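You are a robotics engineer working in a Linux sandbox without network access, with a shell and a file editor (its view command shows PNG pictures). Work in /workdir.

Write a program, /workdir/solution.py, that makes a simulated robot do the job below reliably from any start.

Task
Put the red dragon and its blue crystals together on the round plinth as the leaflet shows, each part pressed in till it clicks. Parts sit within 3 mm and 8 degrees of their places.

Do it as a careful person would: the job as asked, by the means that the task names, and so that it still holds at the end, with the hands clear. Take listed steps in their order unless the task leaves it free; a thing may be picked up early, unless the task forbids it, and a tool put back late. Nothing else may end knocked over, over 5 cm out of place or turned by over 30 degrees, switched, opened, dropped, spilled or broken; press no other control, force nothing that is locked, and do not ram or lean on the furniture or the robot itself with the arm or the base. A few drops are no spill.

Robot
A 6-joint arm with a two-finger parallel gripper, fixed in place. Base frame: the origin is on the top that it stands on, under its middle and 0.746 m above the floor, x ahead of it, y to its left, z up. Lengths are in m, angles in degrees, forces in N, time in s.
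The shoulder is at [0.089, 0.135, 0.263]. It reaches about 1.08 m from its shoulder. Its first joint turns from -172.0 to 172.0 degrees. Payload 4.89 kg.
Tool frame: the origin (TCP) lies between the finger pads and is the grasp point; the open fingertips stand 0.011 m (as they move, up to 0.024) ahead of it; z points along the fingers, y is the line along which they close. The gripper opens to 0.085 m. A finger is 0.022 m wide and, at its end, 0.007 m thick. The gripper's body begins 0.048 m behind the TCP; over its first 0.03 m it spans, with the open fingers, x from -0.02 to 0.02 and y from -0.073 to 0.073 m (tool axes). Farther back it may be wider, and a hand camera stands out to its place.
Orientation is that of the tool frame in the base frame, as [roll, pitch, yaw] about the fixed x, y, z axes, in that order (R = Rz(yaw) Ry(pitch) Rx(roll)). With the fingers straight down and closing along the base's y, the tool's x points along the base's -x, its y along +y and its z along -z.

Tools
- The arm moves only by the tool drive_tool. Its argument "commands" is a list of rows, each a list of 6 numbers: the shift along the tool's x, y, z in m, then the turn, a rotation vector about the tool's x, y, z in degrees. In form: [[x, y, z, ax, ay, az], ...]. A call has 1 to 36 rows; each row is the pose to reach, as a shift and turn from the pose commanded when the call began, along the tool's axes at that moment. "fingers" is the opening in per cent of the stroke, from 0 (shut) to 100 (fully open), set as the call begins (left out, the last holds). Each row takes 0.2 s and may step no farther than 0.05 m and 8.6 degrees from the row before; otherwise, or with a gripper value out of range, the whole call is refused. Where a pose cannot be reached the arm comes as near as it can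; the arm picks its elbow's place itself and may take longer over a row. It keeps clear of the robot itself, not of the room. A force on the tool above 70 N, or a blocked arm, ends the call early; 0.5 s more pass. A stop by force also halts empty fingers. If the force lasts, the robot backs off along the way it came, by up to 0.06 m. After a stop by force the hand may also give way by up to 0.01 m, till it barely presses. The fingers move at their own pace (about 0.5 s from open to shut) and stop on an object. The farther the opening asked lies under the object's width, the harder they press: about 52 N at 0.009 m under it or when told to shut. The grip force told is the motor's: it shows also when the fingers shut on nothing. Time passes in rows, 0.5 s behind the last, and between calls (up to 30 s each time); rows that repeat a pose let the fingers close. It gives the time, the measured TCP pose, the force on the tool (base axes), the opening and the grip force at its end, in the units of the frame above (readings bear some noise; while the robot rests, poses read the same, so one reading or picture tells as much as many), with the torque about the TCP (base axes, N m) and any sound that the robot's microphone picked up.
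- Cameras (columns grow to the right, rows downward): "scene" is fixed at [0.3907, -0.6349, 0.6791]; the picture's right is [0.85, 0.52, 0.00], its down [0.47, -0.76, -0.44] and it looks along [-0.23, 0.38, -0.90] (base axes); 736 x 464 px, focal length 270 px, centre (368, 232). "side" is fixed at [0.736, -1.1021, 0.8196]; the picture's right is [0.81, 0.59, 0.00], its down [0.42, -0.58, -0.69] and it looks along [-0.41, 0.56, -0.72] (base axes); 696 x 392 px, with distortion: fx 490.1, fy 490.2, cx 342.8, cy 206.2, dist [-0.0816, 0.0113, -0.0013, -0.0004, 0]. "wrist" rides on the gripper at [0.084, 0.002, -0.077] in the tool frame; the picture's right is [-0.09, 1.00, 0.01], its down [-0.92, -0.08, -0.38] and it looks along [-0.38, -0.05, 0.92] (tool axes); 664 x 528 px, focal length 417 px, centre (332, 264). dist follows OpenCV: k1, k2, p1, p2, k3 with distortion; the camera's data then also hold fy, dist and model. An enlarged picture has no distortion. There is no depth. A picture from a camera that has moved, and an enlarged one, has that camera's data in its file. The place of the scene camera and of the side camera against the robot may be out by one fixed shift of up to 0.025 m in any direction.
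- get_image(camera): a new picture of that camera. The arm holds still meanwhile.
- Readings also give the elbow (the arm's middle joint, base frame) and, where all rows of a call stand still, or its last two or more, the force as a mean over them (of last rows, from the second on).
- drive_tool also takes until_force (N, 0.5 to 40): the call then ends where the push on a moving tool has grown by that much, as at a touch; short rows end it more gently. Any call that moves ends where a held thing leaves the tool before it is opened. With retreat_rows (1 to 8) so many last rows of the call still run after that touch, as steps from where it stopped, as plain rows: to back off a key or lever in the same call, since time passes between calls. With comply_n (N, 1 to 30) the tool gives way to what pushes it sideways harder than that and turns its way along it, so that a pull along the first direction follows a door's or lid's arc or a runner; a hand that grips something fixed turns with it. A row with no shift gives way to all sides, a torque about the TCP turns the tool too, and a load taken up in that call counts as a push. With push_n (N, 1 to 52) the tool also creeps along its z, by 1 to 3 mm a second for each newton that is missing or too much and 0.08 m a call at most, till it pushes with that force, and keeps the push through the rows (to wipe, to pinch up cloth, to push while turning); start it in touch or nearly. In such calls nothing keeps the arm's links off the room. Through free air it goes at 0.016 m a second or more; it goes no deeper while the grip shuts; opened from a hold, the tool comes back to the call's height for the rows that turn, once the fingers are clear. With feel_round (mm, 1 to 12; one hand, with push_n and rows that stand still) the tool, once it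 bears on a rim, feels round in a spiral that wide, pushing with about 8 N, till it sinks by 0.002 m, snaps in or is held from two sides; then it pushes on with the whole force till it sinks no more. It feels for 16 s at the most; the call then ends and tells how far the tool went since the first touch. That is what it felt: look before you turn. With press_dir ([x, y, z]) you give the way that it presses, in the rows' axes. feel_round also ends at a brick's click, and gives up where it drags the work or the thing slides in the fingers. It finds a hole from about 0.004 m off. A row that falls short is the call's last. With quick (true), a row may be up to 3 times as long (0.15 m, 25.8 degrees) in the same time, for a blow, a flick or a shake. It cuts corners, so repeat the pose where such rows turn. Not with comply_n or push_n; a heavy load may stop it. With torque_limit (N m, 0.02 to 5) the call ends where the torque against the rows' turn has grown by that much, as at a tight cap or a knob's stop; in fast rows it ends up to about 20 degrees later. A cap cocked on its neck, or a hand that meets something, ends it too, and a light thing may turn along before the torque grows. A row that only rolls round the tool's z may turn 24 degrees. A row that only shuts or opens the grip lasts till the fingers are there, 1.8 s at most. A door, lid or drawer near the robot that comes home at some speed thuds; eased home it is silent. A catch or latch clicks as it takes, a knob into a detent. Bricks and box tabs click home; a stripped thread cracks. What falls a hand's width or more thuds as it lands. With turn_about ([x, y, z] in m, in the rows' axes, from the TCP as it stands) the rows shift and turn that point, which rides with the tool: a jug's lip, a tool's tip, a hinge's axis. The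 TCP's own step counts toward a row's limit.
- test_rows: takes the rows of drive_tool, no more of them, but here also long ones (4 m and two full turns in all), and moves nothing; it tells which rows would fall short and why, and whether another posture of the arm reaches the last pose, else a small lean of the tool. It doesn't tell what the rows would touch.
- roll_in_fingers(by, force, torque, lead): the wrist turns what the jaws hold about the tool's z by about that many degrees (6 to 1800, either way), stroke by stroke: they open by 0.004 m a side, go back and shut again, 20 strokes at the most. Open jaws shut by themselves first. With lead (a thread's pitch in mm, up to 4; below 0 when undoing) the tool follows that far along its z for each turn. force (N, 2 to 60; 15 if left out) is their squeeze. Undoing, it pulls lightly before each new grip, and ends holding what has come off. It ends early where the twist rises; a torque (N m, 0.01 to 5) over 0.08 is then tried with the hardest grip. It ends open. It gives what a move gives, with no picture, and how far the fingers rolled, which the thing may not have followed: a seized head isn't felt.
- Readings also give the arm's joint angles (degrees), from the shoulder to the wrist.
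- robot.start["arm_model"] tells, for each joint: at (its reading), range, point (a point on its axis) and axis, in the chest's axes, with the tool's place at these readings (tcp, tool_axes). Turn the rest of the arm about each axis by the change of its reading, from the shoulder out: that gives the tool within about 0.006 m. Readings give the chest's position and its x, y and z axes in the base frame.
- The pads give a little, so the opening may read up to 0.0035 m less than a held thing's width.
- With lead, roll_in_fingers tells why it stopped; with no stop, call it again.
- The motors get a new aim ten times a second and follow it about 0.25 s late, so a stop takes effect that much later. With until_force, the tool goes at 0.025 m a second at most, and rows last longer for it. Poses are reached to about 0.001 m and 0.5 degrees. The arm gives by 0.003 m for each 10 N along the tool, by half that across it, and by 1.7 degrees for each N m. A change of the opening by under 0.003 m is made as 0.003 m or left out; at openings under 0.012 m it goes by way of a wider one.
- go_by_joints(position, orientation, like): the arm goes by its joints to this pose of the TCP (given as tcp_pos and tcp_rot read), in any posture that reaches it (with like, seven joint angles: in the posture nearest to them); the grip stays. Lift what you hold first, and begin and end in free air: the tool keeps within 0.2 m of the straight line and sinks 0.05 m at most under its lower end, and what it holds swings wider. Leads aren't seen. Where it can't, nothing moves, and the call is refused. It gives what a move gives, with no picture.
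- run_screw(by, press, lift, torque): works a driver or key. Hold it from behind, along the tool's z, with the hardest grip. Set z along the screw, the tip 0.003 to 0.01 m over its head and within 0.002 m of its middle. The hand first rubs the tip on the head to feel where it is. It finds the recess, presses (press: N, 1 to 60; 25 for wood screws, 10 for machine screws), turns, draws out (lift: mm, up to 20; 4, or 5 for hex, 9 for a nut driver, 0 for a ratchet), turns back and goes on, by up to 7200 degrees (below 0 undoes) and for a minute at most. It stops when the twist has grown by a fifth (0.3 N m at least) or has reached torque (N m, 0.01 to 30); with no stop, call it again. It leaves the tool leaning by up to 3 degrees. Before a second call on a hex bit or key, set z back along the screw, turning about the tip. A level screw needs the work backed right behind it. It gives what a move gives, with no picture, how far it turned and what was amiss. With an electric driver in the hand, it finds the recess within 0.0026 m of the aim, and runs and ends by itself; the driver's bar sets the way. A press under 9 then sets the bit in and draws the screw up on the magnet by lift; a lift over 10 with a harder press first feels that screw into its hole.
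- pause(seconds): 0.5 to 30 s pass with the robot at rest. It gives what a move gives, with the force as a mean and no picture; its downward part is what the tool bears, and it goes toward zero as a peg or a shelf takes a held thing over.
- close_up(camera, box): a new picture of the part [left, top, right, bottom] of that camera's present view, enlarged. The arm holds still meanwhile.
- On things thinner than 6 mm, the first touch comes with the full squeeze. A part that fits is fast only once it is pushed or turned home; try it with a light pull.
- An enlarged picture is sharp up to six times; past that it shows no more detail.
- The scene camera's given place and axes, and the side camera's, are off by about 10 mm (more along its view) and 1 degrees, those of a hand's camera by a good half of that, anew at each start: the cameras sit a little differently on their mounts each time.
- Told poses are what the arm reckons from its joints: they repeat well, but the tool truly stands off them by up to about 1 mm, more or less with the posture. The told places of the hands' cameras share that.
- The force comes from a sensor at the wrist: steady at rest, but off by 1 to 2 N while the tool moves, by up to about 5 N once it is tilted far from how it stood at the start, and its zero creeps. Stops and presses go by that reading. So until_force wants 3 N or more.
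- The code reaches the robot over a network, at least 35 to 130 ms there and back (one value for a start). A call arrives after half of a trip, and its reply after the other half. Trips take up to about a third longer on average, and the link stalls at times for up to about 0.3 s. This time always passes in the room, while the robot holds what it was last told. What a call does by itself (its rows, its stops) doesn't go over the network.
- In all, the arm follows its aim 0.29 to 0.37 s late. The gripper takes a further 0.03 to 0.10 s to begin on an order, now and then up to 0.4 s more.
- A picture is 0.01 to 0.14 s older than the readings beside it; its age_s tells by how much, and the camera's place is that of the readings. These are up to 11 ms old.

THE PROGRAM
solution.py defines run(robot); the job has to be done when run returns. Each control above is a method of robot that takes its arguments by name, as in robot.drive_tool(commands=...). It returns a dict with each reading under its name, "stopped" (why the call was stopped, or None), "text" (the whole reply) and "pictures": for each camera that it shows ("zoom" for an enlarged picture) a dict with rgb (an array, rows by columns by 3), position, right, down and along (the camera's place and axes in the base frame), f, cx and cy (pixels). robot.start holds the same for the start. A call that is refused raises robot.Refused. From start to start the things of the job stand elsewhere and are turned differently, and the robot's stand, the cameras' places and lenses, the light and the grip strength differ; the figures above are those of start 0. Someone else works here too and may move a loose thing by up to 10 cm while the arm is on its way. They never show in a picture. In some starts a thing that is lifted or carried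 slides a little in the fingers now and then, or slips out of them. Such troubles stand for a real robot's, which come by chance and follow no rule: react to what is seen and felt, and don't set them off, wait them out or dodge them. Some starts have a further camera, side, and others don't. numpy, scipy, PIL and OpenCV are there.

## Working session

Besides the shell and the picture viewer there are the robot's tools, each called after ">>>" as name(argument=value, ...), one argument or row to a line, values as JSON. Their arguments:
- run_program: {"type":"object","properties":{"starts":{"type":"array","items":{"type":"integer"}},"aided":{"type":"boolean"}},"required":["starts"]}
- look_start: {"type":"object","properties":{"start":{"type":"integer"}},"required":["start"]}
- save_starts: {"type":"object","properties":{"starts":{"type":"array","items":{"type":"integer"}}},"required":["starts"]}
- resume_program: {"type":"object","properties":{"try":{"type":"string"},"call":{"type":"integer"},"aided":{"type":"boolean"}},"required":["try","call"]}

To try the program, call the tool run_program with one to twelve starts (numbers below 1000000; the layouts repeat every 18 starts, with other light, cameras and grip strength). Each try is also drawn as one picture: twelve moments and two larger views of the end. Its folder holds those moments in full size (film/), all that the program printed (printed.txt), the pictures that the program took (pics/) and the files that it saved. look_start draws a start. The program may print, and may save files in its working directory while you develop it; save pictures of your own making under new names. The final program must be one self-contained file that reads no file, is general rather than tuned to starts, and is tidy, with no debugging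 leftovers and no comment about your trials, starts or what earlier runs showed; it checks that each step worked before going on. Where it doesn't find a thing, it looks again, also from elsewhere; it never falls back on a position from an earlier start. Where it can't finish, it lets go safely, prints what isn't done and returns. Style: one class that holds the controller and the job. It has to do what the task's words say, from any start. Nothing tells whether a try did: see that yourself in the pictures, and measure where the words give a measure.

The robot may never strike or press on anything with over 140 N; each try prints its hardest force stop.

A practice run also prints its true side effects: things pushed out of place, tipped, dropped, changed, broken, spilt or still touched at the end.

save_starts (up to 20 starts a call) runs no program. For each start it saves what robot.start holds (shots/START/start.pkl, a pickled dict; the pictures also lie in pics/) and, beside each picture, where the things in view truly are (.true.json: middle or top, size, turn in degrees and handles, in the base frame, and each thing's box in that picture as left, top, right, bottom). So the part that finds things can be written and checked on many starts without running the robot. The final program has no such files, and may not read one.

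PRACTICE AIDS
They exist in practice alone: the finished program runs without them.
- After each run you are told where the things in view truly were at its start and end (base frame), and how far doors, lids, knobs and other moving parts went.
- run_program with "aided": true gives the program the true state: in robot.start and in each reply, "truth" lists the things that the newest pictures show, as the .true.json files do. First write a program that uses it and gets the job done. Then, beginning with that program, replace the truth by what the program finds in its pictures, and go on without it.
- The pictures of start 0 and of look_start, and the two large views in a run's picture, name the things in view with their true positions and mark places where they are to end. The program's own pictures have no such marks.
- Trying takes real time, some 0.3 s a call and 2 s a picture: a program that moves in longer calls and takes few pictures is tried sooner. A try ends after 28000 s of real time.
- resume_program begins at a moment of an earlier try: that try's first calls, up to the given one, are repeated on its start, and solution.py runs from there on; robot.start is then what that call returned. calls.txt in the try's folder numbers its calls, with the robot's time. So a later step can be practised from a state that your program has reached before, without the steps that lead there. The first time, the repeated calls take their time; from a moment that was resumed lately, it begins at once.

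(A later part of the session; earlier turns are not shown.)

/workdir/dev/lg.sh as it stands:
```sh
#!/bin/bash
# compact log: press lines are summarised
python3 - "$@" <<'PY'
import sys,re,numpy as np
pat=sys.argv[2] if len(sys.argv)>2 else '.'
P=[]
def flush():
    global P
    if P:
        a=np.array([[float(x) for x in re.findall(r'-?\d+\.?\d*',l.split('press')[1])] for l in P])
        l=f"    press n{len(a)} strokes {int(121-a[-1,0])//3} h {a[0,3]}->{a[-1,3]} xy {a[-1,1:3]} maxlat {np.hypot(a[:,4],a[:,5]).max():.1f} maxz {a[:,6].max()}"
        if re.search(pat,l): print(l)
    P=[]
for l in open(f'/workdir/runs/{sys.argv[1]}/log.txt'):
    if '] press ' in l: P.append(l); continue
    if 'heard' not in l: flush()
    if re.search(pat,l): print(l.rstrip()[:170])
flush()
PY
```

```bash
cd /workdir && dev/lg.sh 037_start57 | sed -n '/checkpoint left wing/,$p' | head -130
```

```text
[669s p100] === checkpoint left wing call 470
[673s p101] plinth check 0.73 doubted []
[681s p103] locate left wing 0.82 [0.001 0.096] up [-0.04 -0.01 1. ]
[681s p103] plan left wing 0.42 ['plinth'] () False
[692s p103] grasp 0 z [ 0.26 0. -0.97] tilt 13.0
[692s p104] pregrasp 0.8 [0. 0.1 0.2]
[696s p104] gripped 12.2 11.87 [3.5 0.9 0.3]
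[698s p105] in hand 0.62 [0. 2.9 0.4] [ 1.9 -0.4 0.5] gap 12.2
[705s p105] carried to plinth 0.1 up [0. 0. 1.] tilt 15.0
[706s p106] in hand 0.84 [ 3.4 -2.3 -3.3] [-2.5 -4. -0.7] gap 12.2
[706s p106] aim 0.73 [ 0. -0.2 -0.1] -0.01
[708s p107] in hand 0.82 [0.1 0.1 0. ] [ 0.2 -0.2 -0. ] gap 12.2
[711s p107] carried to plinth 0.09 up [0. 0. 1.] tilt 10.0
[712s p108] in hand 0.84 [ 0.2 -0.3 0. ] [ 0.1 0. -0. ] gap 12.2
[712s p108] aim 0.72 [ 0.2 -0. -0.1] -0.02
    press n43 strokes 40 h 6.1->5.6 xy [ 3.6 -1.5] maxlat 5.7 maxz 12.0
[774s p109] in hand 0.82 [-0.5 0.5 -0.1] [0.7 1.3 0.1] gap 12.2
[783s p109] carried to right rack 4.27 up [0. 0. 1.] tilt 11.0
[784s p110] in hand 0.83 [-1. 0.3 0.3] [ 0.1 2.1 -0.1] gap 12.2
[784s p110] aim 0.98 [-0.2 -0. -0.1] 0.0
    press n44 strokes 40 h 6.7->6.7 xy [0.9 1.3] maxlat 3.5 maxz 9.2
[847s p111] in hand 0.78 [-0.3 0.2 0.3] [0.3 0.8 0.2] gap 12.2
[854s p111] carried to right rack 4.28 up [0. 0. 1.] tilt 15.0
[855s p112] in hand 0.82 [-0.2 0. 0.4] [0. 0.4 0.1] gap 12.2
[855s p112] aim 0.93 [ 0.4 -0.1 -0.5] -0.05
    press n47 strokes 40 h 8.0->7.7 xy [2.2 0.7] maxlat 3.8 maxz 7.4
[920s p113] in hand 0.84 [-0.3 -0. 0.2] [0. 0.6 0.3] gap 12.2
[925s p113] carried to right rack 4.3 up [0. 0. 1.] tilt 15.0
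[926s p114] in hand 0.89 [ 0.3 -0. 0.1] [ 0.1 -0.6 -0. ] gap 12.2
[926s p114] aim 0.94 [-0. 0.5 -0. ] 0.0
    press n53 strokes 40 h 7.4->7.5 xy [ 1.3 -0.9] maxlat 4.3 maxz 6.9
[995s p115] in hand 0.88 [-0.8 0. 0.2] [-0. 1.5 0.3] gap 12.2
[1004s p115] carried to left rack 4.61 up [0. 0. 1.] tilt 16.0
[1005s p116] in hand 0.83 [-0.1 -0. 0.4] [ 0. 0.1 -0. ] gap 12.2
[1005s p116] aim 0.94 [ 0.2 -0. -0.3] 0.01
    press n58 strokes 40 h 8.2->7.9 xy [1.8 0.5] maxlat 4.1 maxz 8.1
[1079s p117] in hand 0.74 [-0.3 0.7 0.3] [0.4 0.6 0.3] gap 12.2
[1083s p117] carried to left rack 4.64 up [0. 0. 1.] tilt 17.0
[1084s p118] in hand 0.78 [ 0.1 -0.4 0.6] [-0.3 -0. -0. ] gap 12.2
[1084s p118] aim 0.9 [0.3 0.3 0.1] -0.01
    press n62 strokes 40 h 8.6->8.2 xy [1.5 1.2] maxlat 3.1 maxz 7.5
[1171s p118] SETBACK the left wing didn't go into its hole
[1174s p118] TRUE dragon wing [0.611 0.206 0.119] -> [0.329 0.193 0.008] 167.0 87
[1174s p119] plinth check 0.81 doubted []
[1182s p121] locate left wing 0.3 [ 0.067 40.355] up [0.51 0.16 0.85]
[1199s p125] try left wing 0.8 [0.35 0.201 0.025] 195 0.06 0.07
[1207s p127] locate left wing 0.79 [0. 0.42] up [-0.42 0.9 0.06]
[1207s p127] plan left wing 17.23 ['left rack', 'plinth'] () False
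[1216s p127] grasp 7 z [ 0.38 -0.6 -0.7 ] tilt 42.0
[1216s p128] pregrasp 0.85 [ 0.2 -0.3 0.1]
[1221s p128] gripped 10.8 11.87 [-0.8 -0.8 2.2]
[1223s p129] in hand 0.93 [-0.3 0. -0.2] [ 0.3 -0.6 -0.2] gap 10.8
[1229s p129] carried to left rack 4.97 up [0. 0. 1.] tilt 46.0
[1231s p130] in hand 0.94 [-0.1 0.1 -0. ] [ 0.1 -0.2 -0.2] gap 10.8
[1231s p130] aim 0.99 [-0.1 -0.2 -0.1] -0.16
    press n15 strokes 2 h 8.3->-0.3 xy [-1.6 -0.3] maxlat 2.5 maxz 8.0
[1250s p131] in hand 0.94 [0.4 0.5 0. ] [ 0.3 -0. -1.6] gap 10.8
[1250s p131] in hole [-1.2 0. -0.3] [ 0.2 -0.1 -1.4]
[1256s p131] TRUE dragon wing [0.329 0.193 0.008] -> [0.373 0.13 0.057] -94.0 1
[1256s p132] plinth check 0.81 doubted []
[1265s p134] locate left wing 0.77 [0.001 2.108] up [-0.03 -0. 1. ]
[1265s p134] plan left wing 2.98 ['plinth'] () False
[1272s p134] grasp 0 z [-0. 0. -1.] tilt 2.0
[1272s p135] pregrasp 0.9 [-0.2 -0.1 0. ]
[1276s p135] gripped 12.2 11.87 [0.8 1.2 0.2]
[1278s p136] in hand 0.73 [-0. -0. 0.1] [-0.5 -0.1 0.3] gap 12.2
[1290s p136] carried to plinth 1.61 up [0. 0. 1.] tilt 0.0
[1291s p137] in hand 0.72 [-0. -0.2 0.2] [ 0. -0.1 -0.1] gap 12.2
[1291s p137] aim 0.65 [ 0.4 -0.1 -0.1] -0.21
[1300s p137] heard: snap [-3.0, 0.7, 10.9]
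    press n7 strokes 0 h 4.9->-0.1 xy [ 0.2 -0.4] maxlat 3.3 maxz 10.8
[1312s p137] TRUE dragon wing [0.611 0.206 0.119] -> [0.49 0.21 0.119] 180.0 0
[1316s p139] locate left wing 0.8 [0. 0.654] up [-0.01 -0.01 1. ]
[1316s p139] plinth after 0.71 [ 0.1 -0.1 -0. ]
[1316s p139] SEATED left wing 5 [-0.2 -0.1 -0.6] [-0.5 0.7 -0.7]
[1316s p139] === checkpoint neck call 981
[1318s p140] plinth check 0.79 doubted []
[1324s p142] locate neck 0.94 [0. 0.66] up [ 0.99 -0.08 -0.09]
[1324s p142] plan neck 12.08 ['left rack', 'plinth'] () False
[1337s p142] grasp 1 z [-0.71 0. -0.71] tilt 50.0
[1337s p143] pregrasp 0.96 [0.4 0.1 0. ]
[1341s p143] gripped 14.8 17.8 [-1.9 1.1 3. ]
[1344s p144] in hand 0.86 [ 1.4 -1.2 -1.7] [-1.6 -2.4 0.6] gap 14.8
[1354s p144] carried to left rack 5.2 up [0. 0. 1.] tilt 47.0
[1356s p145] in hand 0.91 [-1.9 -0. -0.3] [ 0.1 2.7 -0.4] gap 14.8
[1356s p145] aim 0.95 [ 0.1 -0.5 -0.2] -0.01
    press n20 strokes 8 h 10.0->0.8 xy [ 0.8 -0.5] maxlat 4.3 maxz 7.1
[1382s p146] in hand 0.94 [0.1 0.6 0.1] [ 0.6 -0.1 -0.3] gap 14.8
[1382s p146] in hole [0.9 0.2 0.8] [ 0.8 -0. -0.3]
[1389s p146] TRUE dragon neck [0.522 0.393 0.002] -> [0.382 0.259 0.032] 87.0 0
[1389s p147] plinth check 0.77 doubted []
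[1396s p149] locate neck 0.95 [0. 0.84] up [-0. 0. 1.]
[1396s p149] plan neck 0.27 ['plinth'] () False
[1405s p149] grasp 0 z [ 0. 0.26 -0.97] tilt 15.0
[1405s p150] pregrasp 0.95 [ 0. -0.1 0.1]
[1409s p150] gripped 18.4 17.8 [0.2 0.5 0.1]
[1412s p151] in hand 0.96 [-0. 0.2 -0.1] [ 0. 0.1 -0.1] gap 18.4
[1421s p151] carried to plinth 0.1 up [0. 0. 1.] tilt 15.0
[1422s p152] in hand 0.94 [-0.1 -0. -0. ] [-0. -0. 0.7] gap 18.4
[1422s p152] aim 0.67 [-0. -0.5 0. ] -0.4
[1437s p152] heard: snap [-1.6, -2.7, 24.6]
    press n14 strokes 0 h 8.1->-0.1 xy [-0.3 -0.3] maxlat 3.0 maxz 25.1
[1448s p152] TRUE dragon neck [0.382 0.259 0.032] -> [0.552 0.241 0.097] 178.0 0
[1452s p154] locate neck 0.94 [0. 0.361] up [-0. 0. 1.]
[1452s p154] plinth after 0.71 [-0. -0.2 0. ]
[1452s p154] SEATED neck 6 [ 0. -0.2 -0.2] [0.1 0. 0. ]
[1452s p154] === checkpoint head call 1086
[1456s p155] plinth check 0.8 doubted []
[1463s p157] locate head 0.91 [0. 0.271] up [0.95 0.2 0.24]
[1463s p157] plan head 18.85 ['right rack', 'plinth'] () False
[1475s p157] grasp 15 z [-0.5 -0.23 -0.83] tilt 44.0
[1475s p158] pregrasp 0.95 [0.2 0.3 0.1]
[1479s p158] gripped 6.5 4.75 [-1. -0.8 -0.8]
[1481s p159] in hand 0.88 [ 2.4 1.3 -1.7] [ 3. -4.5 0.9] gap 6.5
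[1494s p159] carried to right rack 13.32 up [0. 0. 1.] tilt 39.0
[1495s p160] in hand 0.91 [-0.2 0.1 -0.2] [-0.3 -0.1 -0.5] gap 6.5
[1495s p160] aim 0.72 [ 0.4 0.6 -0.2] -0.0
    press n6 strokes 0 h 1.2->1.2 xy [-0.2  0.2] maxlat 1.5 maxz 7.6
[1509s p161] in hand 0.91 [ 0.1 -0.3 -0.2] [-0.4 -0.4 -0.3] gap 6.5
[1509s p161] in hole [-0.2 -0.2 1. ] [-0.1 -0.3 -0.1]
[1516s p161] TRUE dragon head [0.329 0.268 0.002] -> [0.741 0.155 0.029] -93.0 1
[1516s p162] plinth check 0.72 doubted []
[1523s p164] locate head 0.91 [0. 1.386] up [0.01 0.02 1. ]
[1523s p164] plan head 8.74 ['plinth'] () False
[1532s p164] grasp 0 z [ 0. 0. -1.] tilt 1.0
[1532s p165] pregrasp 0.88 [0. 0.2 0.1]
[1536s p165] gripped 22.3 22.82 [ 0.6 -1.2 0.9]
[1540s p166] in hand 0.87 [-0.1 0. -0.1] [-0.9 0.2 -0.9] gap 22.3
[1547s p166] carried to plinth 0.1 up [ 0. -0. 1.] tilt 1.0
[1549s p167] in hand 0.8 [ 0. -0.1 0.1] [-0.1 0.5 0.2] gap 22.3
```

```bash
cd /workdir && dev/lg.sh 037_start62 | sed -n '/checkpoint left wing/,$p' | head -150
```

```text
[625s p91] === checkpoint left wing call 455
[628s p92] plinth check 0.65 doubted []
[636s p94] locate left wing 0.86 [0.001 0.291] up [-0.04 -0.01 1. ]
[636s p94] plan left wing 4.13 ['plinth'] () False
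[644s p94] grasp 0 z [ 0.26 0. -0.97] tilt 12.0
[644s p95] pregrasp 0.82 [-0.3 -0.3 0.6]
[648s p95] gripped 13.5 13.2 [-0.1 0.3 0.4]
[650s p96] in hand 0.93 [ 0.6 0.1 -0.2] [-0.8 -0.7 -0.2] gap 13.5
[670s p96] SETBACK the arm was stopped on its way
[673s p97] plinth check 0.46 doubted []
[681s p99] locate left wing 0.86 [0. 0.257] up [-0.04 -0. 1. ]
[681s p99] plan left wing 7.28 ['plinth'] () False
[691s p99] grasp 0 z [ 0.26 0. -0.97] tilt 12.0
[691s p100] pregrasp 0.85 [-0.2 -0.5 0.5]
[695s p100] gripped 13.5 13.2 [-0.2 -0.2 0.7]
[697s p101] in hand 0.93 [0.5 0.1 0.1] [-0.6 -0.3 0. ] gap 13.5
[717s p101] SETBACK the arm was stopped on its way
[720s p101] TRUE dragon wing [-0.017 -0.555 0.133] -> [ 0.068 -0.293 0.064] 92.0 8
[720s p102] plinth check 0.52 doubted []
[727s p104] locate left wing 0.86 [0.003 5.973] up [-0.14 -0.01 0.99]
[727s p104] plan left wing 7.54 ['right rack', 'plinth'] () False
[743s p104] grasp 11 z [ 0.4 0.31 -0.86] tilt 23.0
[743s p105] pregrasp 0.8 [-0.3 0.1 0.1]
[748s p105] gripped 13.5 13.2 [0.2 0.1 1. ]
[750s p106] in hand 0.7 [ 0.7 0.6 -0. ] [ 0.6 -1.3 -1.4] gap 13.5
[764s p106] carried to right rack 4.98 up [0. 0. 1.] tilt 30.0
[765s p107] in hand 0.86 [ 0.4 0.1 -0.3] [-0.6 -1.8 2.8] gap 13.5
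[765s p107] aim 0.89 [ 0.3 0.5 -0.2] 0.08
    press n19 strokes 3 h 9.3->2.1 xy [1.5 0.3] maxlat 3.0 maxz 8.6
[790s p108] in hand 0.89 [-0. -0.1 -0.2] [-0. 0. -1.1] gap 13.5
[790s p108] in hole [1.6 0.2 1.7] [-0.1 -0.3 -1.1]
[796s p108] TRUE dragon wing [ 0.068 -0.293 0.064] -> [ 0.14 -0.727 0.065] 2.0 2
[796s p109] plinth check 0.71 doubted []
[804s p111] locate left wing 0.82 [0.001 2.995] up [-0.04 -0.02 1. ]
[804s p111] plan left wing 1.39 ['plinth'] () False
[812s p111] grasp 0 z [-0.26 0. -0.97] tilt 18.0
[812s p112] pregrasp 0.84 [ 0.2 -0.3 -0.1]
[816s p112] gripped 14.1 13.2 [-0.7 -0.4 0.2]
[818s p113] in hand 0.74 [0.1 0.4 0.1] [ 1.1 0.1 -0.7] gap 14.1
[824s p113] carried to plinth 0.58 up [ 0. -0. 1.] tilt 15.0
[826s p114] in hand 0.69 [-0.1 -0.1 0. ] [0. 0. 0.2] gap 14.1
[826s p114] aim 0.6 [0.2 0.3 0. ] 0.11
[837s p114] heard: snap [-1.7, 1.4, 19.6]
    press n8 strokes 0 h 1.5->-0.5 xy [0.2 0.2] maxlat 4.0 maxz 20.2
[851s p114] TRUE dragon wing [-0.017 -0.555 0.133] -> [ 0.117 -0.557 0.133] 2.0 0
[855s p116] locate left wing 0.81 [0.001 0.639] up [-0.01 -0.01 1. ]
[855s p116] plinth after 0.62 [ 0.2 0.1 -0. ]
[855s p116] SEATED left wing 5 [-0.4 0.1 -0.5] [-0.4 0.7 0.6]
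[855s p116] === checkpoint neck call 613
[866s p119] locate neck 0.89 [0. 2.051] up [-0.99 -0.07 -0.08]
[866s p119] plan neck 13.08 ['right rack', 'plinth'] () False
[880s p119] grasp 3 z [ 0.5 0.25 -0.83] tilt 64.0
[880s p120] pregrasp 0.9 [-0. 0.2 -0.3]
[884s p120] gripped 21.6 20.62 [ 0.4 -1.3 0.6]
[887s p121] in hand 0.8 [-0.2 2.1 -0.1] [ 3.2 -0. 2.6] gap 21.6
[898s p121] carried to right rack 5.18 up [0. 0. 1.] tilt 33.0
[900s p122] in hand 0.81 [ 0.2 0.1 -0.4] [-0.1 -0.3 0.7] gap 21.6
[900s p122] aim 0.72 [ 0.8 0.3 -0.5] 0.17
    press n49 strokes 40 h 9.8->9.8 xy [-0.6 -0.5] maxlat 6.3 maxz 7.8
[970s p123] in hand 0.89 [ 0.5 -0. 0.3] [-0.2 -1.1 0.4] gap 21.6
[977s p123] carried to right rack 6.13 up [0. 0. 1.] tilt 31.0
[978s p124] in hand 0.83 [-0. 0. -0.4] [ 0.1 -0. 0.1] gap 21.6
[978s p124] aim 0.7 [0.3 0.2 0.1] 0.0
    press n53 strokes 40 h 9.5->9.4 xy [-0.  -0.1] maxlat 6.7 maxz 7.5
[1051s p125] in hand 0.83 [0.2 0. 0.2] [-0.1 -0.4 -0. ] gap 21.6
[1060s p125] carried to right rack 6.56 up [0. 0. 1.] tilt 31.0
[1062s p126] in hand 0.81 [-0.1 0.4 -0.5] [0.3 0.2 0.5] gap 21.6
[1062s p126] aim 0.91 [-0.5 0.2 -0.6] 0.03
    press n55 strokes 40 h 9.5->9.4 xy [1.  0.3] maxlat 7.5 maxz 8.6
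[1137s p127] in hand 0.82 [-1.4 -0.2 0.1] [-0. 3.1 0.8] gap 21.6
[1150s p127] carried to left rack 6.81 up [0. 0. 1.] tilt 34.0
[1152s p128] in hand 0.85 [-0. -0.3 -0.1] [-0. 0.2 0.1] gap 21.6
[1152s p128] aim 0.9 [0.8 0.4 0.2] 0.2
    press n54 strokes 40 h 9.4->9.6 xy [0.2 1.1] maxlat 8.7 maxz 9.0
[1225s p129] in hand 0.85 [-0.1 0.4 0. ] [-0. 0.6 0.8] gap 21.6
[1237s p129] carried to left rack 6.99 up [0. 0. 1.] tilt 35.0
[1239s p130] in hand 0.78 [ 0. -0. -0.1] [ 0.1 -0.1 0.1] gap 21.6
[1239s p130] aim 0.87 [-0.7 0.3 -0.2] 0.03
    press n60 strokes 40 h 9.8->10.1 xy [-0.5  0.5] maxlat 6.6 maxz 8.8
[1318s p131] in hand 0.82 [-0. -0.2 -0.1] [-0.2 -0.1 0.1] gap 21.3
[1323s p131] carried to left rack 7.24 up [0. 0. 1.] tilt 35.0
[1324s p132] in hand 0.81 [-0.3 0.3 0.2] [ 0.1 -0.1 0.9] gap 21.3
[1324s p132] aim 0.97 [-1.2 0.1 -0.3] 0.02
    press n57 strokes 40 h 10.9->10.8 xy [0.5 0.8] maxlat 7.1 maxz 7.9
[1400s p133] in hand 0.85 [-0.6 -0.1 0.1] [-0. 1.7 0.2] gap 21.3
[1409s p133] carried to left rack 7.49 up [0. 0. 1.] tilt 36.0
[1411s p134] in hand 0.85 [ 0.5 -0.2 -0.2] [-0.2 -0.3 -1. ] gap 21.3
[1411s p134] aim 0.61 [0.6 0. 0.2] 0.0
    press n15 strokes 1 h 9.8->0.5 xy [-0.4 -0. ] maxlat 2.9 maxz 11.3
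[1429s p135] in hand 0.8 [-0.2 -0.1 0.2] [0.1 0.2 0.8] gap 21.3
[1429s p135] in hole [-0.7 -0. 0.7] [ 0.2 -0. 0.9]
[1436s p135] TRUE dragon neck [ 0.28 -0.269 0.002] -> [ 0.253 -0.348 0.035] 1.0 0
[1436s p136] plinth check 0.75 doubted []
[1442s p138] locate neck 0.94 [0. 2.064] up [-0. 0. 1.]
[1442s p138] plan neck 0.85 ['plinth'] () False
[1450s p138] grasp 0 z [ 0. 0.5 -0.87] tilt 30.0
[1450s p139] pregrasp 0.93 [-0.3 -0.3 0.1]
[1454s p139] gripped 20.4 19.8 [ 0. -0.7 1. ]
[1458s p140] in hand 0.87 [-0.2 -0.2 0.3] [-0.3 0.8 0.3] gap 20.4
[1466s p140] carried to plinth 0.52 up [ 0. -0. 1.] tilt 30.0
[1467s p141] in hand 0.87 [-0.3 0.5 0. ] [ 0.4 0.4 -0.2] gap 20.4
[1467s p141] aim 0.58 [-0.2 -0.1 -0.1] -0.0
[1478s p141] heard: snap [2.2, 2.8, 24.1]
    press n8 strokes 0 h 1.5->0.4 xy [-0.6 -0.3] maxlat 3.4 maxz 23.7
[1489s p141] TRUE dragon neck [ 0.253 -0.348 0.035] -> [ 0.05 -0.594 0.108] 1.0 0
[1493s p143] locate neck 0.88 [0.001 1.27 ] up [0. 0. 1.]
[1493s p143] plinth after 0.65 [-0. -0.2 0. ]
[1493s p143] SEATED neck 6 [-0.1 0. 0.5] [ 0.2 -0.2 1.5]
[1493s p143] === checkpoint head call 1113
[1497s p144] plinth check 0.47 doubted []
[1504s p146] locate head 0.9 [0. 0.206] up [0.95 0.19 0.27]
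[1504s p146] plan head inf False () False
[1504s p146] SETBACK there is no way to take the head to its seat
[1507s p147] plinth check 0.46 doubted []
[1516s p149] locate head 0.9 [0. 0.173] up [0.94 0.19 0.27]
[1516s p149] plan head 38.33 ['table', 'right rack', 'plinth'] () False
[1526s p149] grasp 7 z [-0.85 0.52 -0.1 ] tilt 43.0
[1526s p150] pregrasp 0.88 [-0.4 -0.1 -0.4]
[1530s p150] gripped 0.0 14.22 [ 2.3 0.5 13.4]
[1534s p150] SETBACK the fingers didn't get hold of the head
[1539s p150] TRUE dragon head [ 0.014 -0.404 0.002] -> [ 0.006 -0.406 0.002] 56.0 74
[1539s p151] plinth check 0.53 doubted []
[1551s p153] locate head 0.9 [0.008 0.712] up [0.94 0.19 0.27]
[1551s p153] plan head inf False () False
[1551s p153] SETBACK there is no way to take the head to its seat
[1554s p154] plinth check 0.46 doubted []
[1564s p156] locate head 0.91 [0. 0.112] up [0.94 0.19 0.27]
[1564s p156] plan head inf False () False
[1564s p156] SETBACK there is no way to take the head to its seat
[1567s p157] plinth check 0.63 doubted []
[1575s p159] locate head 0.9 [0. 0.186] up [0.95 0.19 0.27]
[1575s p159] plan head inf False () False
[1575s p159] SETBACK there is no way to take the head to its seat
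[1577s p160] plinth check 0.49 doubted []
[1587s p162] locate head 0.91 [0. 0.293] up [0.94 0.19 0.27]
[1587s p162] plan head inf False () False
[1587s p162] SETBACK there is no way to take the head to its seat
[1591s p163] plinth check 0.67 doubted []
[1598s p165] locate head 0.91 [0.001 0.388] up [0.95 0.19 0.27]
[1598s p165] plan head inf False () False
[1598s p165] SETBACK there is no way to take the head to its seat
[1601s p166] plinth check 0.5 doubted []
[1610s p168] locate head 0.91 [0.001 0.205] up [0.94 0.19 0.27]
[1610s p168] plan head inf False () False
[1610s p168] SETBACK there is no way to take the head to its seat
Stopped: there is no way to take the head to its seat. Not mounted: head.
```

```bash
cd /workdir/dev && python3 pr.py 037_57:108 037_57:110 037_57:112 037_57:116 037_62:122 037_62:124 037_62:126 037_62:128 037_57:167 037_65:177 && cat t15.py
```

```text
from devjob import *
# usage: folder scale n n ...   (n negative: no overlay)
f=sys.argv[1]; ims=[]
for n in map(int,sys.argv[3:]):
    v=loadview(f,abs(n)); d=offline(v.state)
    things={k:T for k,T in d.poses.items() if k!='stand'}
    if d.held: things[d.held.name]=v.tool@inverse(d.held.grip)
    if n>0 and things: ims.append(overlay(v,[(joined([d.model(k).mesh for k in things],list(things.values())),np.eye(4))]))
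    else: ims.append(v.rgb.clip(0,255).astype(np.uint8))
mont(ims,min(len(ims),3 if len(ims)!=4 else 2),'/workdir/v/a.png',float(sys.argv[2]))
```

View /workdir/v/a.png

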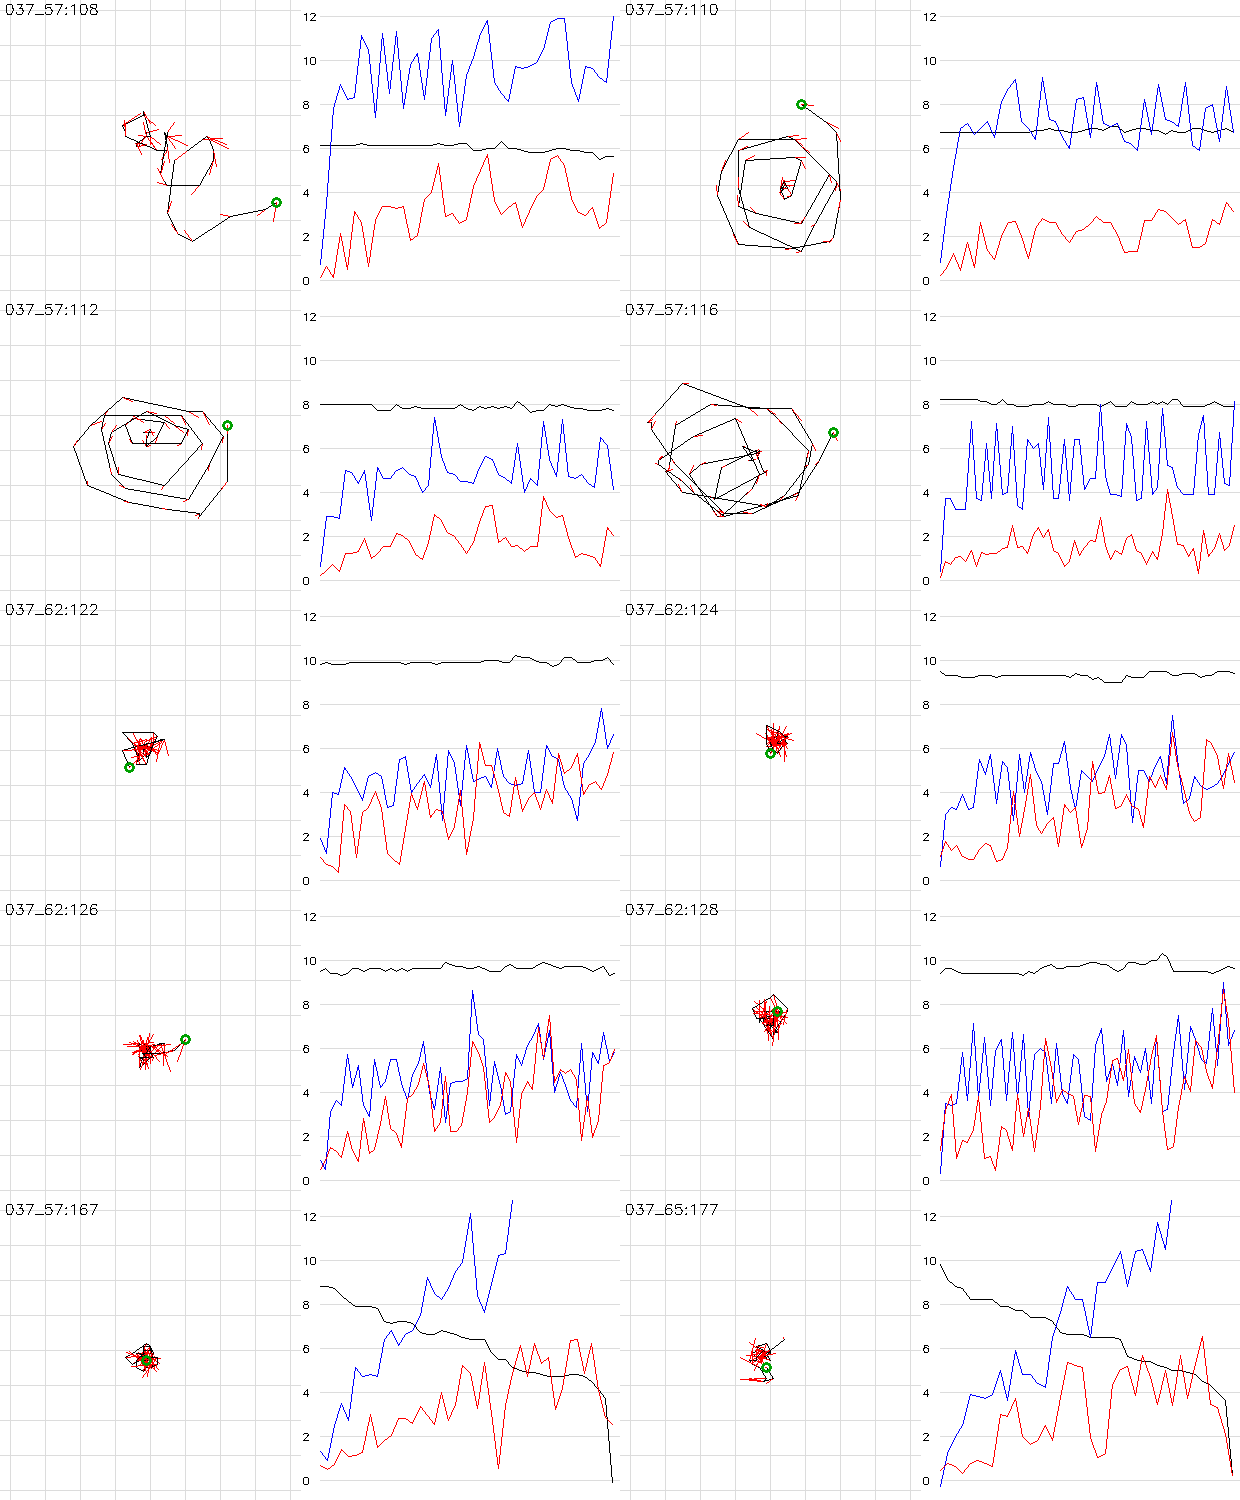

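```bash
cd /workdir/dev && python3 t15.py 037_start57 0.8 105 106 107 -105 -107 118
```

```text
(no output)
```

View /workdir/v/a.png

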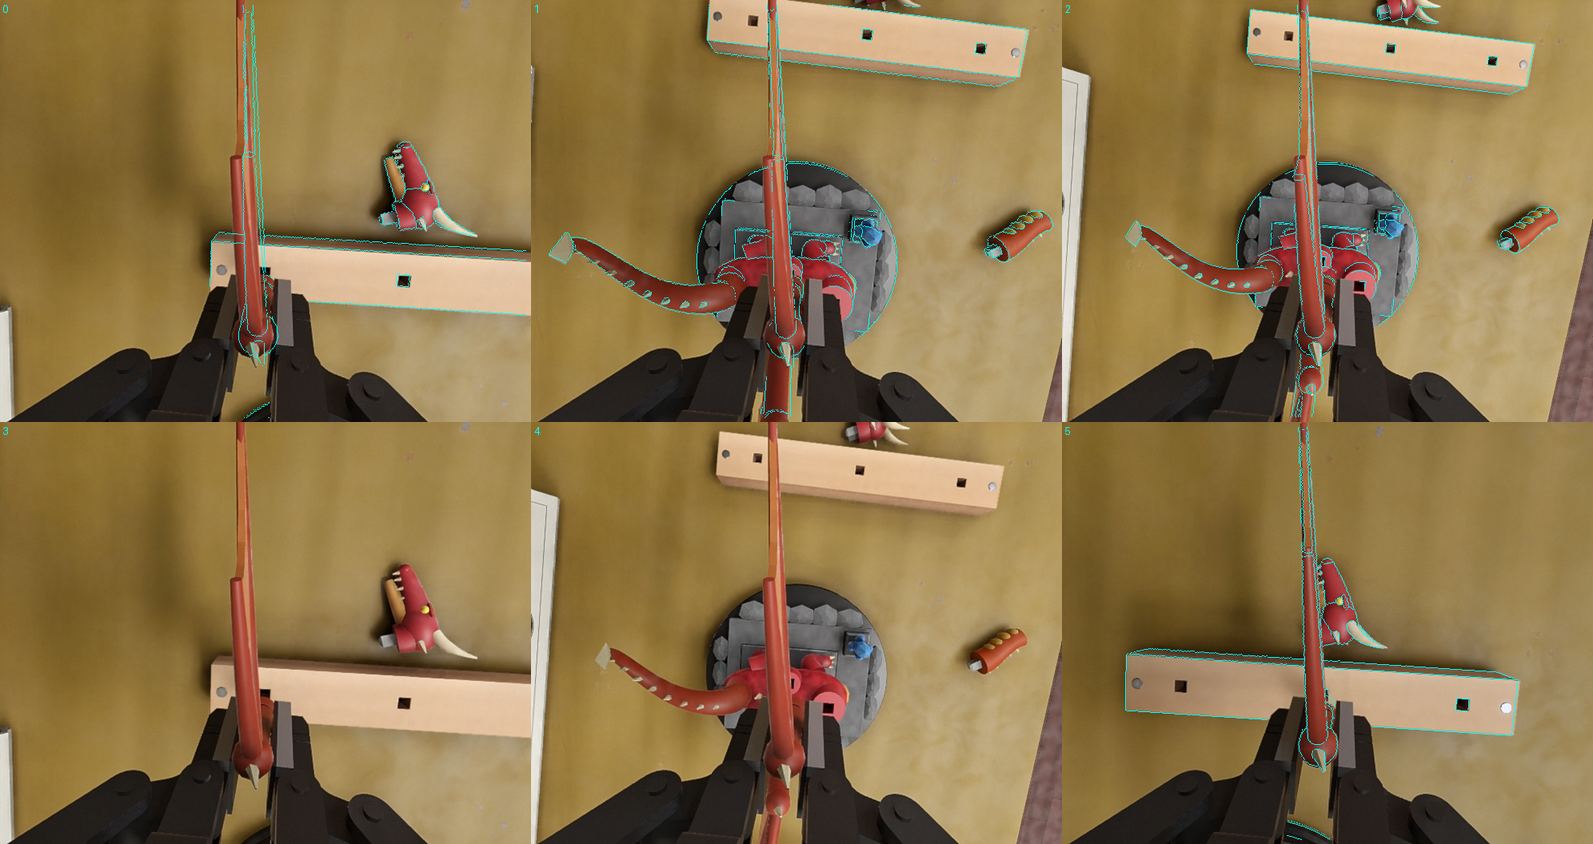

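```bash
cd /workdir && cat src/d_edges.py; sed -n 1,128p src/b_shapes.py | cut -c1-200
```

```text
# ---------------------------------------------------------------- fitting a mesh's edges to pictures

def redness(rgb):
    return np.log((rgb[..., 0] + 10.0) / (rgb[..., 1] + 10.0))


def blueness(rgb):
    return np.log((rgb[..., 2] + 10.0) / (rgb[..., 0] + 10.0))


def sample(image, pixels):
    pixels = np.asarray(pixels, np.float32)
    return cv2.remap(image, pixels[..., 0], pixels[..., 1], cv2.INTER_LINEAR, borderMode=cv2.BORDER_REPLICATE)


def visible_edges(view, mesh, T, most=700):
    """Points on the edges that the mesh shows in a view, with the outward normal in the picture."""
    shown, near = render(view, mesh, T)
    patch = np.where(shown < 0, -1, mesh.patches[shown])
    inner, outer = [], []
    for step in np.eye(2, dtype=int):
        jump = abs(np.roll(near, -step, (0, 1)) - near)
        jump -= np.roll(jump, step, (0, 1)) + np.roll(jump, -step, (0, 1))
        differs = (patch != np.roll(patch, -step, (0, 1))) | (jump > 4 * MM * near * near)
        at = np.argwhere(differs[6:-6, 6:-6]) + 6
        mine = (near[tuple(at.T)] >= near[tuple((at + step).T)])[:, None]
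        inner.append(np.where(mine, at, at + step))
        outer.append(np.where(mine, at + step, at))
    inner, outer = np.concatenate(inner), np.concatenate(outer)
    chosen = np.random.default_rng(0).permutation(len(inner))[:2 * most]
    inner, outer = inner[chosen], outer[chosen]
    within, beyond, depth = patch[tuple(inner.T)], patch[tuple(outer.T)], 1 / near[tuple(inner.T)]
    window = np.argwhere(np.ones((7, 7))) - 3
    window = window[length(window) < 3.7]
    around = tuple((inner[:, None] + window).transpose(2, 0, 1))
    farther = near[around] < (1 / depth + near[tuple(outer.T)])[:, None] / 2
    inside = (patch[around] == within[:, None]) & ~(farther & (within == beyond)[:, None])
    outside = (patch[around] == beyond[:, None]) & ~inside
    normal = (outside * 1.0 - inside) @ window
    ground = np.where(view.on_red[tuple(outer.T)], RED, NOTHING)
    colour = np.c_[mesh.colours[within], np.where(beyond < 0, ground, mesh.colours[beyond])]
    keep = (length(normal) > 42) & ((unit(normal) * (outer - inner)).sum(1) > 0.7) & (colour != VAGUE).all(1)
    keep &= ~(view.cover[around] * (depth[:, None] - 2 * MM) > 1).any(1)
    points = view.pose[:3, 3] + rays(view, (inner + outer)[:, ::-1] / 2) * depth[:, None]
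    faces = np.c_[shown[tuple(inner.T)], shown[tuple(outer.T)]]
    return Record(points=moved(np.linalg.inv(T), points)[keep], normals=unit(normal)[keep, ::-1], colours=colour[keep],
                  faces=faces[keep], pixel=np.median(np.r_[depth, 0.3]) / view.f)


def match_edges(view, edges, pixels, reach):
    """Where the picture has each edge, searched along its normal, and how sure that is (0 to 1)."""
    half = int(reach) + 5
    steps = np.arange(-half, half + 1)
    line = pixels[:, None] + edges.normals[:, None] * steps[:, None]
    along = (edges.normals[:, ::-1] * [1, -1])[:, None]
    profile = sum(sample(view.rgb, line + along * k) for k in (-1.5, 0, 1.5)) / 3
    slope = length(ndimage.gaussian_filter1d(profile, 1.0, 1, order=1))

    def fall(feature):
        return -5 * ndimage.gaussian_filter1d(feature, 2.0, 1, order=1)

    score = slope / (slope + 5)
    for colour, feature in ((RED, redness(profile) / 0.2), (BLUE, blueness(profile) / 0.3),
                            (HOLE, -np.log(profile.sum(2) + 20) / 0.1)):
        side = (edges.colours == colour) @ [1, -1]
        if colour == RED:
            side = side * ~np.isin(edges.colours, (SKIN, HOLE)).any(1)
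        score *= np.where(side[:, None] == 0, 1, np.clip(fall(feature) * side[:, None], 0.03, 1))
    peak = (slope >= np.roll(slope, 1, 1)) & (slope > np.roll(slope, -1, 1)) & (abs(steps) <= reach + 1)
    best = (score * peak / (1 + (steps / reach) ** 2)).argmax(1).clip(1, 2 * half - 1)
    row = np.arange(len(best))
    a, b, c = (slope[row, best + k] for k in (-1, 0, 1))
    offset = steps[best] + np.clip(0.5 * (c - a) / np.maximum(2 * b - a - c, 1e-6), -1, 1)
    return pixels + edges.normals * offset[:, None], np.clip((score * peak)[row, best] * 2.2 - 0.3, 0, 1)


def fit_edges(views, mesh, placed, doubt, reaches):
    """Refine the unknowns x of placed(x, k), the mesh's transform into the axes of view k.

    doubt holds each unknown's standard deviation about zero, reaches the search widths in mm.
    Returns x, its covariance and, for each view, the share of edges that are where they should be."""
    x, prior = np.zeros(len(doubt)), np.diag(1.0 / np.square(doubt))
    for stage, reach in enumerate(reaches):
        if stage % 2 == 0:
            edges = [visible_edges(view, mesh, view.pose @ placed(x, k)) for k, view in enumerate(views)]
        terms = []
        for k, (view, edge) in enumerate(zip(views, edges)):
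            if len(edge.points) < 20:
                continue
            pixels = np.array([to_pixels(view, moved(placed(x + d, k), edge.points))
                               for d in np.eye(len(x) + 1, len(x), -1) * 1e-3])
            width = max(2.5, reach * MM / edge.pixel)
            found, sure = match_edges(view, edge, pixels[0], width)
            terms.append((((pixels[1:] - pixels[0]) * edge.normals).sum(2).T / 1e-3,
                          ((found - pixels[0]) * edge.normals).sum(1), sure, np.full(len(sure), width),
                          np.full(len(sure), max(1.0, 0.3 * MM / edge.pixel))))
        if not terms:
            return x, np.diag(np.square(doubt)), 0.0
        slopes, misses, sure, width, close = map(np.concatenate, zip(*terms))
        step = np.zeros(len(x))
        for softness in (0.6, 0.4, 0.25, 0.25):
            weight = 0.1 * sure / (1 + ((misses - slopes @ step) / (softness * width)) ** 2) / close ** 2
            normal = slopes.T @ (slopes * weight[:, None]) + prior
            step = np.linalg.solve(normal, slopes.T @ (weight * misses) - prior @ x)
        x = x + step
    return x, np.linalg.inv(normal), np.mean((sure > 0.15) & (abs(misses - slopes @ step) < close))


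def refine(views, shape, T, reaches=(3, 2, 1.2, 0.8, 0.5), doubt=(10, 10, 10, 20, 20, 20)):
    """The pose near T at which a shape's edges fit the views best."""
    cameras = [inverse(view.pose) for view in views]
    x, covariance, share = fit_edges(
        views, shape.mesh,
        lambda x, k: shift(np.r_[x[6 + 2 * k:][:2], 0] * MM) @ cameras[k] @ nudged(T, x, shape.middle),
        np.r_[doubt, np.repeat([view.doubt for view in views], 2)], reaches)
    return Record(pose=nudged(T, x, shape.middle), share=share, doubt=np.sqrt(covariance.diagonal()[:6]))
# ---------------------------------------------------------------- the kit, in mm at full size

# A solid is a kind, a colour, the sides (x or -x) that it stands on, and cross-sections: x, y, z and half widths.
NOTHING, RED, GREY, IVORY, YELLOW, BLUE, SKIN, HOLE, BLACK, WOOD, VAGUE = range(11)
ONE, BOTH = (1,), (1, -1)
WINGS, RACKS = ("right wing", "left wing"), ("right rack", "left rack")
WING = [
    ("block", GREY, ONE, [[0, 0, -10.5, 2.1, 2.1], [0, 0, -8.9, 3.7, 3.7], [0, 0, 0, 3.7, 3.7]]),
    ("stack", RED, ONE, [[0, 0, 0, 8.3], [0.7, 0, 11.1, 7.4]]),
    ("tube", RED, ONE, [[0.2, 0.1, 7, 6.9], [4.1, 0.9, 37, 6.1], [11, -0.1, 66, 5.8]]),
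    ("ball", RED, ONE, [[11.9, -0.4, 69.7, 6.4, 6.3, 6.5]]),
    ("cone", IVORY, ONE, [[12.6, 0.6, 71, 3.1], [9.7, -2.8, 82.3, 0.2]]),
    ("tube", RED, ONE, [[11.9, -0.4, 69.7, 3.3], [38.4, 1.8, 88.9, 2.3], [65.7, 4.1, 103.7, 1.1]]),
    ("tube", RED, ONE, [[11.9, -0.4, 69.7, 3.3], [58.8, 4.8, 73.8, 2.3], [109.5, 10.7, 73, 1.2]]),
    ("tube", RED, ONE, [[11.9, -0.4, 69.7, 3.2], [58, 6.9, 51.4, 2.2], [101.9, 14, 29, 1.1]]),
    ("tube", RED, ONE, [[11.9, -0.4, 69.7, 3.3], [34, 4.6, 42.5, 2.2], [56.3, 9.8, 9.6, 1.1]]),
    ("sheet", SKIN, ONE, [[11.9, -0.4, 69.7], [65.7, 4.1, 103.7], [69.4, 5, 92], [82, 7.2, 81.5], [109.5, 10.7, 73],
                          [95, 10, 60.5], [92, 11, 48], [96, 12.6, 37.5], [101.9, 14, 29], [81.8, 11.4, 29.8],
                          [67.5, 9.8, 26], [59.3, 9.5, 17.5], [56.3, 9.8, 9.6], [42.9, 7.4, 16.6], [29.2, 5.1, 19.8],
                          [18, 3.5, 19], [4, 1.8, 11]]),
]
SOLIDS = {
    "left wing": WING,
    "right wing": [(kind, colour, (-1,), rows) for kind, colour, _, rows in WING],
    "plinth": [
        ("disc", BLACK, ONE, [[0, 0, 0, 89], [0, 0, 1.5, 89], [0, 0, 11.9, 87], [0, 0, 18.3, 87]]),
        ("block", GREY, ONE, [[0, 0, 18.3, 52.3, 65], [0, 0, 27.5, 52.3, 65]]),
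        ("block", HOLE, ONE, [[0, 8.4, 27, 30, 44.6], [0, 8.4, 27.52, 30, 44.6]]),
        ("block", HOLE, ONE, [[37.7, -51.3, 27, 11.1, 11.1], [37.7, -51.3, 27.52, 11.1, 11.1]]),
        ("block", VAGUE, BOTH, [[60, 0, 18.3, 11.5, 55], [58, 0, 29, 10, 53]]),
        ("block", VAGUE, ONE, [[0, 71, 18.3, 38, 8], [0, 71, 25.5, 36, 6]]),
        ("block", VAGUE, ONE, [[0, -71, 18.3, 38, 8], [0, -71, 25.5, 36, 6]]),
    ],
    "crystal": [
        ("block", GREY, ONE, [[0, 0, 0, 8.9, 8.9], [0, 0, 1.6, 10.5, 10.5], [0, 0, 16.3, 10.5, 10.5],
                              [0, 0, 17.9, 8.9, 8.9]]),
        ("cone", BLUE, ONE, [[0, 0, 17, 5.6], [0, 0, 44.2, 5.6], [0, 0, 50.3, 0.1]]),
        ("cone", BLUE, BOTH, [[5.1, 0, 17, 3.5], [7.4, 0, 29.7, 3.5], [8, 0, 35.5, 0.1]]),
        ("cone", BLUE, ONE, [[0, 5.1, 17, 3.5], [0, 7.4, 29.7, 3.5], [0, 8, 35.5, 0.1]]),
        ("cone", BLUE, ONE, [[0, -5.1, 17, 3.5], [0, -7.4, 29.7, 3.5], [0, -8, 35.5, 0.1]]),
    ],
    "body": [
        ("block", GREY, ONE, [[0, 0, 0, 27.6, 42.4], [0, 0, 1.6, 29.2, 44], [0, 0, 9.5, 29.2, 44]]),
        ("tube", RED, ONE, [[0, -48.1, 50.3, 5.8, 6.6], [0, -38, 49.7, 15.9, 15.2], [0, -20, 48.1, 20.4, 20.6],
                            [0, 2, 45.5, 18, 18], [0, 24, 43, 17.1, 17.2], [0, 40, 41.1, 12.1, 12.9],
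                            [0, 49.2, 40, 6.2, 6.1]]),
        ("stack", RED, ONE, [[0, -31.3, 50, 15.1], [0, -31.4, 75.6, 11.9]]),
        ("stack", RED, BOTH, [[6.4, -2.4, 46, 11], [14.7, -2.1, 58, 9.5], [14.7, -2.1, 71.4, 8.4]]),
        ("stack", RED, ONE, [[0, 36.6, 43, 11.6], [0, 35.5, 60.9, 10.4]]),
        ("block", HOLE, ONE, [[0, -31.4, 75.1, 3.9, 3.9], [0, -31.4, 75.62, 3.9, 3.9]]),
        ("block", HOLE, BOTH, [[14.7, -2.1, 70.9, 3.9, 3.9], [14.7, -2.1, 71.42, 3.9, 3.9]]),
        ("block", HOLE, ONE, [[0, 35.5, 60.4, 3.9, 3.9], [0, 35.5, 60.92, 3.9, 3.9]]),
        ("tube", RED, BOTH, [[14.6, -23.1, 43.9, 9.4], [20.4, -17.9, 34.2, 7.4], [22.5, -20, 21.9, 5.7],
                             [19.9, -28.4, 11.7, 4.8]]),
        ("tube", RED, BOTH, [[13.6, 29.1, 37.8, 10.5], [19.8, 15.7, 32, 8.5], [21.9, 17.5, 21.4, 6.5],
                             [21.1, 28.7, 12.2, 4.2]]),
        ("ball", RED, BOTH, [[19.9, -31.3, 12.7, 6.2, 7.6, 3.8]]),
        ("ball", RED, BOTH, [[21, 25.6, 12.6, 6, 7.6, 3.6]]),
        ("cone", IVORY, ONE, [[0, 11.3, 59.1, 2.6], [0, 14.8, 67.7, 0.2]]),
        ("cone", IVORY, ONE, [[0, 18.1, 58, 3.1], [0, 22.2, 67.6, 0.2]]),
        ("ball", YELLOW, ONE, [[0, -43.9, 45.1, 10.3, 7.3, 4.7]]),
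        ("ball", YELLOW, ONE, [[0, -39.3, 38.6, 9, 5.6, 4]]),
        ("ball", YELLOW, ONE, [[0, -28.5, 32.8, 10.3, 7, 4.4]]),
        ("ball", YELLOW, ONE, [[0, -5.3, 30.1, 10, 6.6, 3.7]]),
        ("ball", YELLOW, ONE, [[0, 6.2, 30.4, 9.9, 6.4, 4.1]]),
    ],
    "tail": [
        ("block", GREY, ONE, [[0, 0, -10.5, 2.1, 2.1], [0, 0, -8.9, 3.7, 3.7], [0, 0, 0, 3.7, 3.7]]),
        ("stack", RED, ONE, [[0, 0, 0, 10.5], [0.2, 3.3, 14.7, 9.9]]),
        ("tube", RED, ONE, [[0, 0.9, 11.6, 9], [0.5, 8.1, 19.6, 8.6], [1, 20.9, 23.3, 7.8], [3.5, 35.6, 23.1, 6.8],
                            [9.6, 49.1, 23.6, 5.8], [21.9, 61.8, 30.1, 4.6], [35.3, 66.3, 45.8, 3.3],
                            [38, 61.9, 59.3, 2.2]]),
        ("cone", IVORY, ONE, [[37, 61.8, 56.1, 0.5, 0.5], [38.2, 61.6, 61.9, 6.7, 2], [38.7, 58.7, 74.8, 0.1, 0.1]]),
        ("cone", IVORY, ONE, [[0.6, 8.3, 26.4, 2.1], [1, 10, 32.6, 0.3]]),
        ("cone", IVORY, ONE, [[0.7, 18, 29, 2.1], [1.5, 19.6, 35.2, 0.3]]),
        ("cone", IVORY, ONE, [[2.1, 28.9, 28.8, 2.1], [2.5, 30.4, 34.9, 0.3]]),
        ("cone", IVORY, ONE, [[4.9, 39.7, 27.4, 2.1], [5.5, 41.4, 33.9, 0.3]]),
        ("cone", IVORY, ONE, [[10.2, 49.5, 27.2, 2.1], [10.8, 51.6, 34.1, 0.3]]),
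    ],
    "neck": [
        ("block", GREY, ONE, [[0, 0, -10.5, 2.1, 2.1], [0, 0, -8.9, 3.7, 3.7], [0, 0, 0, 3.7, 3.7]]),
        ("stack", RED, ONE, [[0, 0, 0, 12], [0, -1, 11.6, 11.3], [0, -4.6, 23.1, 10.5], [0, -8.2, 34.7, 9.9],
                             [0, -8.4, 46.2, 9.4]]),
        ("block", HOLE, ONE, [[0, -8.4, 45.7, 3.9, 3.9], [0, -8.4, 46.22, 3.9, 3.9]]),
        ("ball", YELLOW, ONE, [[0, -9, 14.6, 6.9, 4.7, 5.2]]),
        ("ball", YELLOW, ONE, [[0, -11.7, 23.2, 6.9, 4.7, 5.2]]),
        ("ball", YELLOW, ONE, [[0, -14.4, 31.5, 6.9, 4.7, 5.2]]),
        ("ball", YELLOW, ONE, [[0, -15.3, 39.8, 6.9, 4.7, 5.2]]),
        ("cone", IVORY, ONE, [[0, 9.3, 6.5, 1.8], [0, 13.9, 9, 0.2]]),
        ("cone", IVORY, ONE, [[0, 8.5, 15.5, 1.8], [0, 12.7, 17.3, 0.2]]),
        ("cone", IVORY, ONE, [[0, 5.6, 23.7, 1.8], [0, 10.2, 25.7, 0.2]]),
        ("cone", IVORY, ONE, [[0, 2.5, 31.8, 1.8], [0, 6.3, 32.9, 0.2]]),
        ("cone", IVORY, ONE, [[0, 0.7, 39.5, 1.8], [0, 6.5, 42.5, 0.2]]),
    ],
    "head": [
        ("block", GREY, ONE, [[0, 0, -10.5, 2.1, 2.1], [0, 0, -8.9, 3.7, 3.7], [0, 0, 0, 3.7, 3.7]]),
        ("stack", RED, ONE, [[0, 0, 0, 9.4], [0, -0.7, 10, 10.4]]),
        ("ball", RED, ONE, [[0, -4.2, 14.6, 12.5, 15.6, 11.6]]),
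        ("tube", RED, ONE, [[0, -8, 15.5, 9.9, 10.5], [0, -25, 15.9, 7.6, 7.6], [0, -44, 13.7, 5.4, 5.2]]),
        ("ball", RED, ONE, [[0, -42.9, 14.7, 5.8, 4, 4.6]]),
        ("tube", YELLOW, ONE, [[0, -7, 9.3, 6.7, 6.9], [0, -22, 6.3, 5, 5], [0, -38.9, 3.8, 2.9, 2.9]]),
        ("tube", IVORY, BOTH, [[6.3, 1, 22, 3.7], [9.5, 11.5, 28.2, 2.6], [10.5, 20, 39.9, 0.4]]),
        ("cone", IVORY, BOTH, [[9.4, 4.2, 12.6, 2.2], [12.8, 11.8, 13.8, 0.2]]),
        ("ball", YELLOW, BOTH, [[9.1, -14.7, 19.4, 2.5, 2.4, 2.4]]),
        ("ball", RED, BOTH, [[7.8, -13.7, 22.4, 3, 5, 1.7]]),
        ("cone", IVORY, BOTH, [[3.7, -41.9, 11.1, 1.3], [4.5, -41.9, 6.6, 0.2]]),
        ("cone", IVORY, BOTH, [[3.7, -37.7, 11.7, 1.4], [4.4, -37.7, 6.6, 0.2]]),
        ("cone", IVORY, BOTH, [[4.2, -31.4, 10.9, 1.1], [4.2, -31.5, 6.8, 0.2]]),
        ("cone", IVORY, BOTH, [[4, -25.2, 12, 1.3], [4.5, -25.2, 7.2, 0.2]]),
    ],
}

# A rack's origin is on the table under its wing; its other holes are free to stand a part in.
RACK_TOP, RACK_ENDS = 24.7, {"right rack": 23, "left rack": 33.3}
RACK_HOLES = {"right rack": (-179,), "left rack": (-89.5, -179)}
for rack in RACKS:
    SOLIDS[rack] = [("block", WOOD, ONE, [[0, -89.5, z, 18, 89.5 + RACK_ENDS[rack]] for z in (0, RACK_TOP)])] + [
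        ("block", HOLE, ONE, [[0, y, RACK_TOP + z, 3.9, 3.9] for z in (-0.5, 0.02)]) for y in RACK_HOLES[rack]]
SOLIDS["leaflet"] = [("block", IVORY, ONE, [[0, 0, 0, 212, 97], [0, 95, 268, 212, 2]])]
POLE = (-100, -160)
SOLIDS["stand"] = [("block", BLACK, ONE, [[6, -32, 0, 146, 183], [6, -32, 100, 146, 183]]),
                   ("disc", BLACK, ONE, [[*POLE, 100, 45], [*POLE, 130, 30], [*POLE, 300, 30]]),
                   ("disc", BLACK, ONE, [[60, 0, 100, 80], [60, 0, 340, 70]])]

# The leaflet's steps, with each part's place on the plinth; every part sits with the plinth's axes.
SEATS = {"crystal": (37.7, -51.3, 20.7), "body": (0, 8.4, 20.7), "tail": (0, 43.9, 81.6),
         "right wing": (-14.65, 6.3, 92.1), "left wing": (14.65, 6.3, 92.1), "neck": (0, -23, 96.3),
         "head": (0, -31.4, 142.5)}
```

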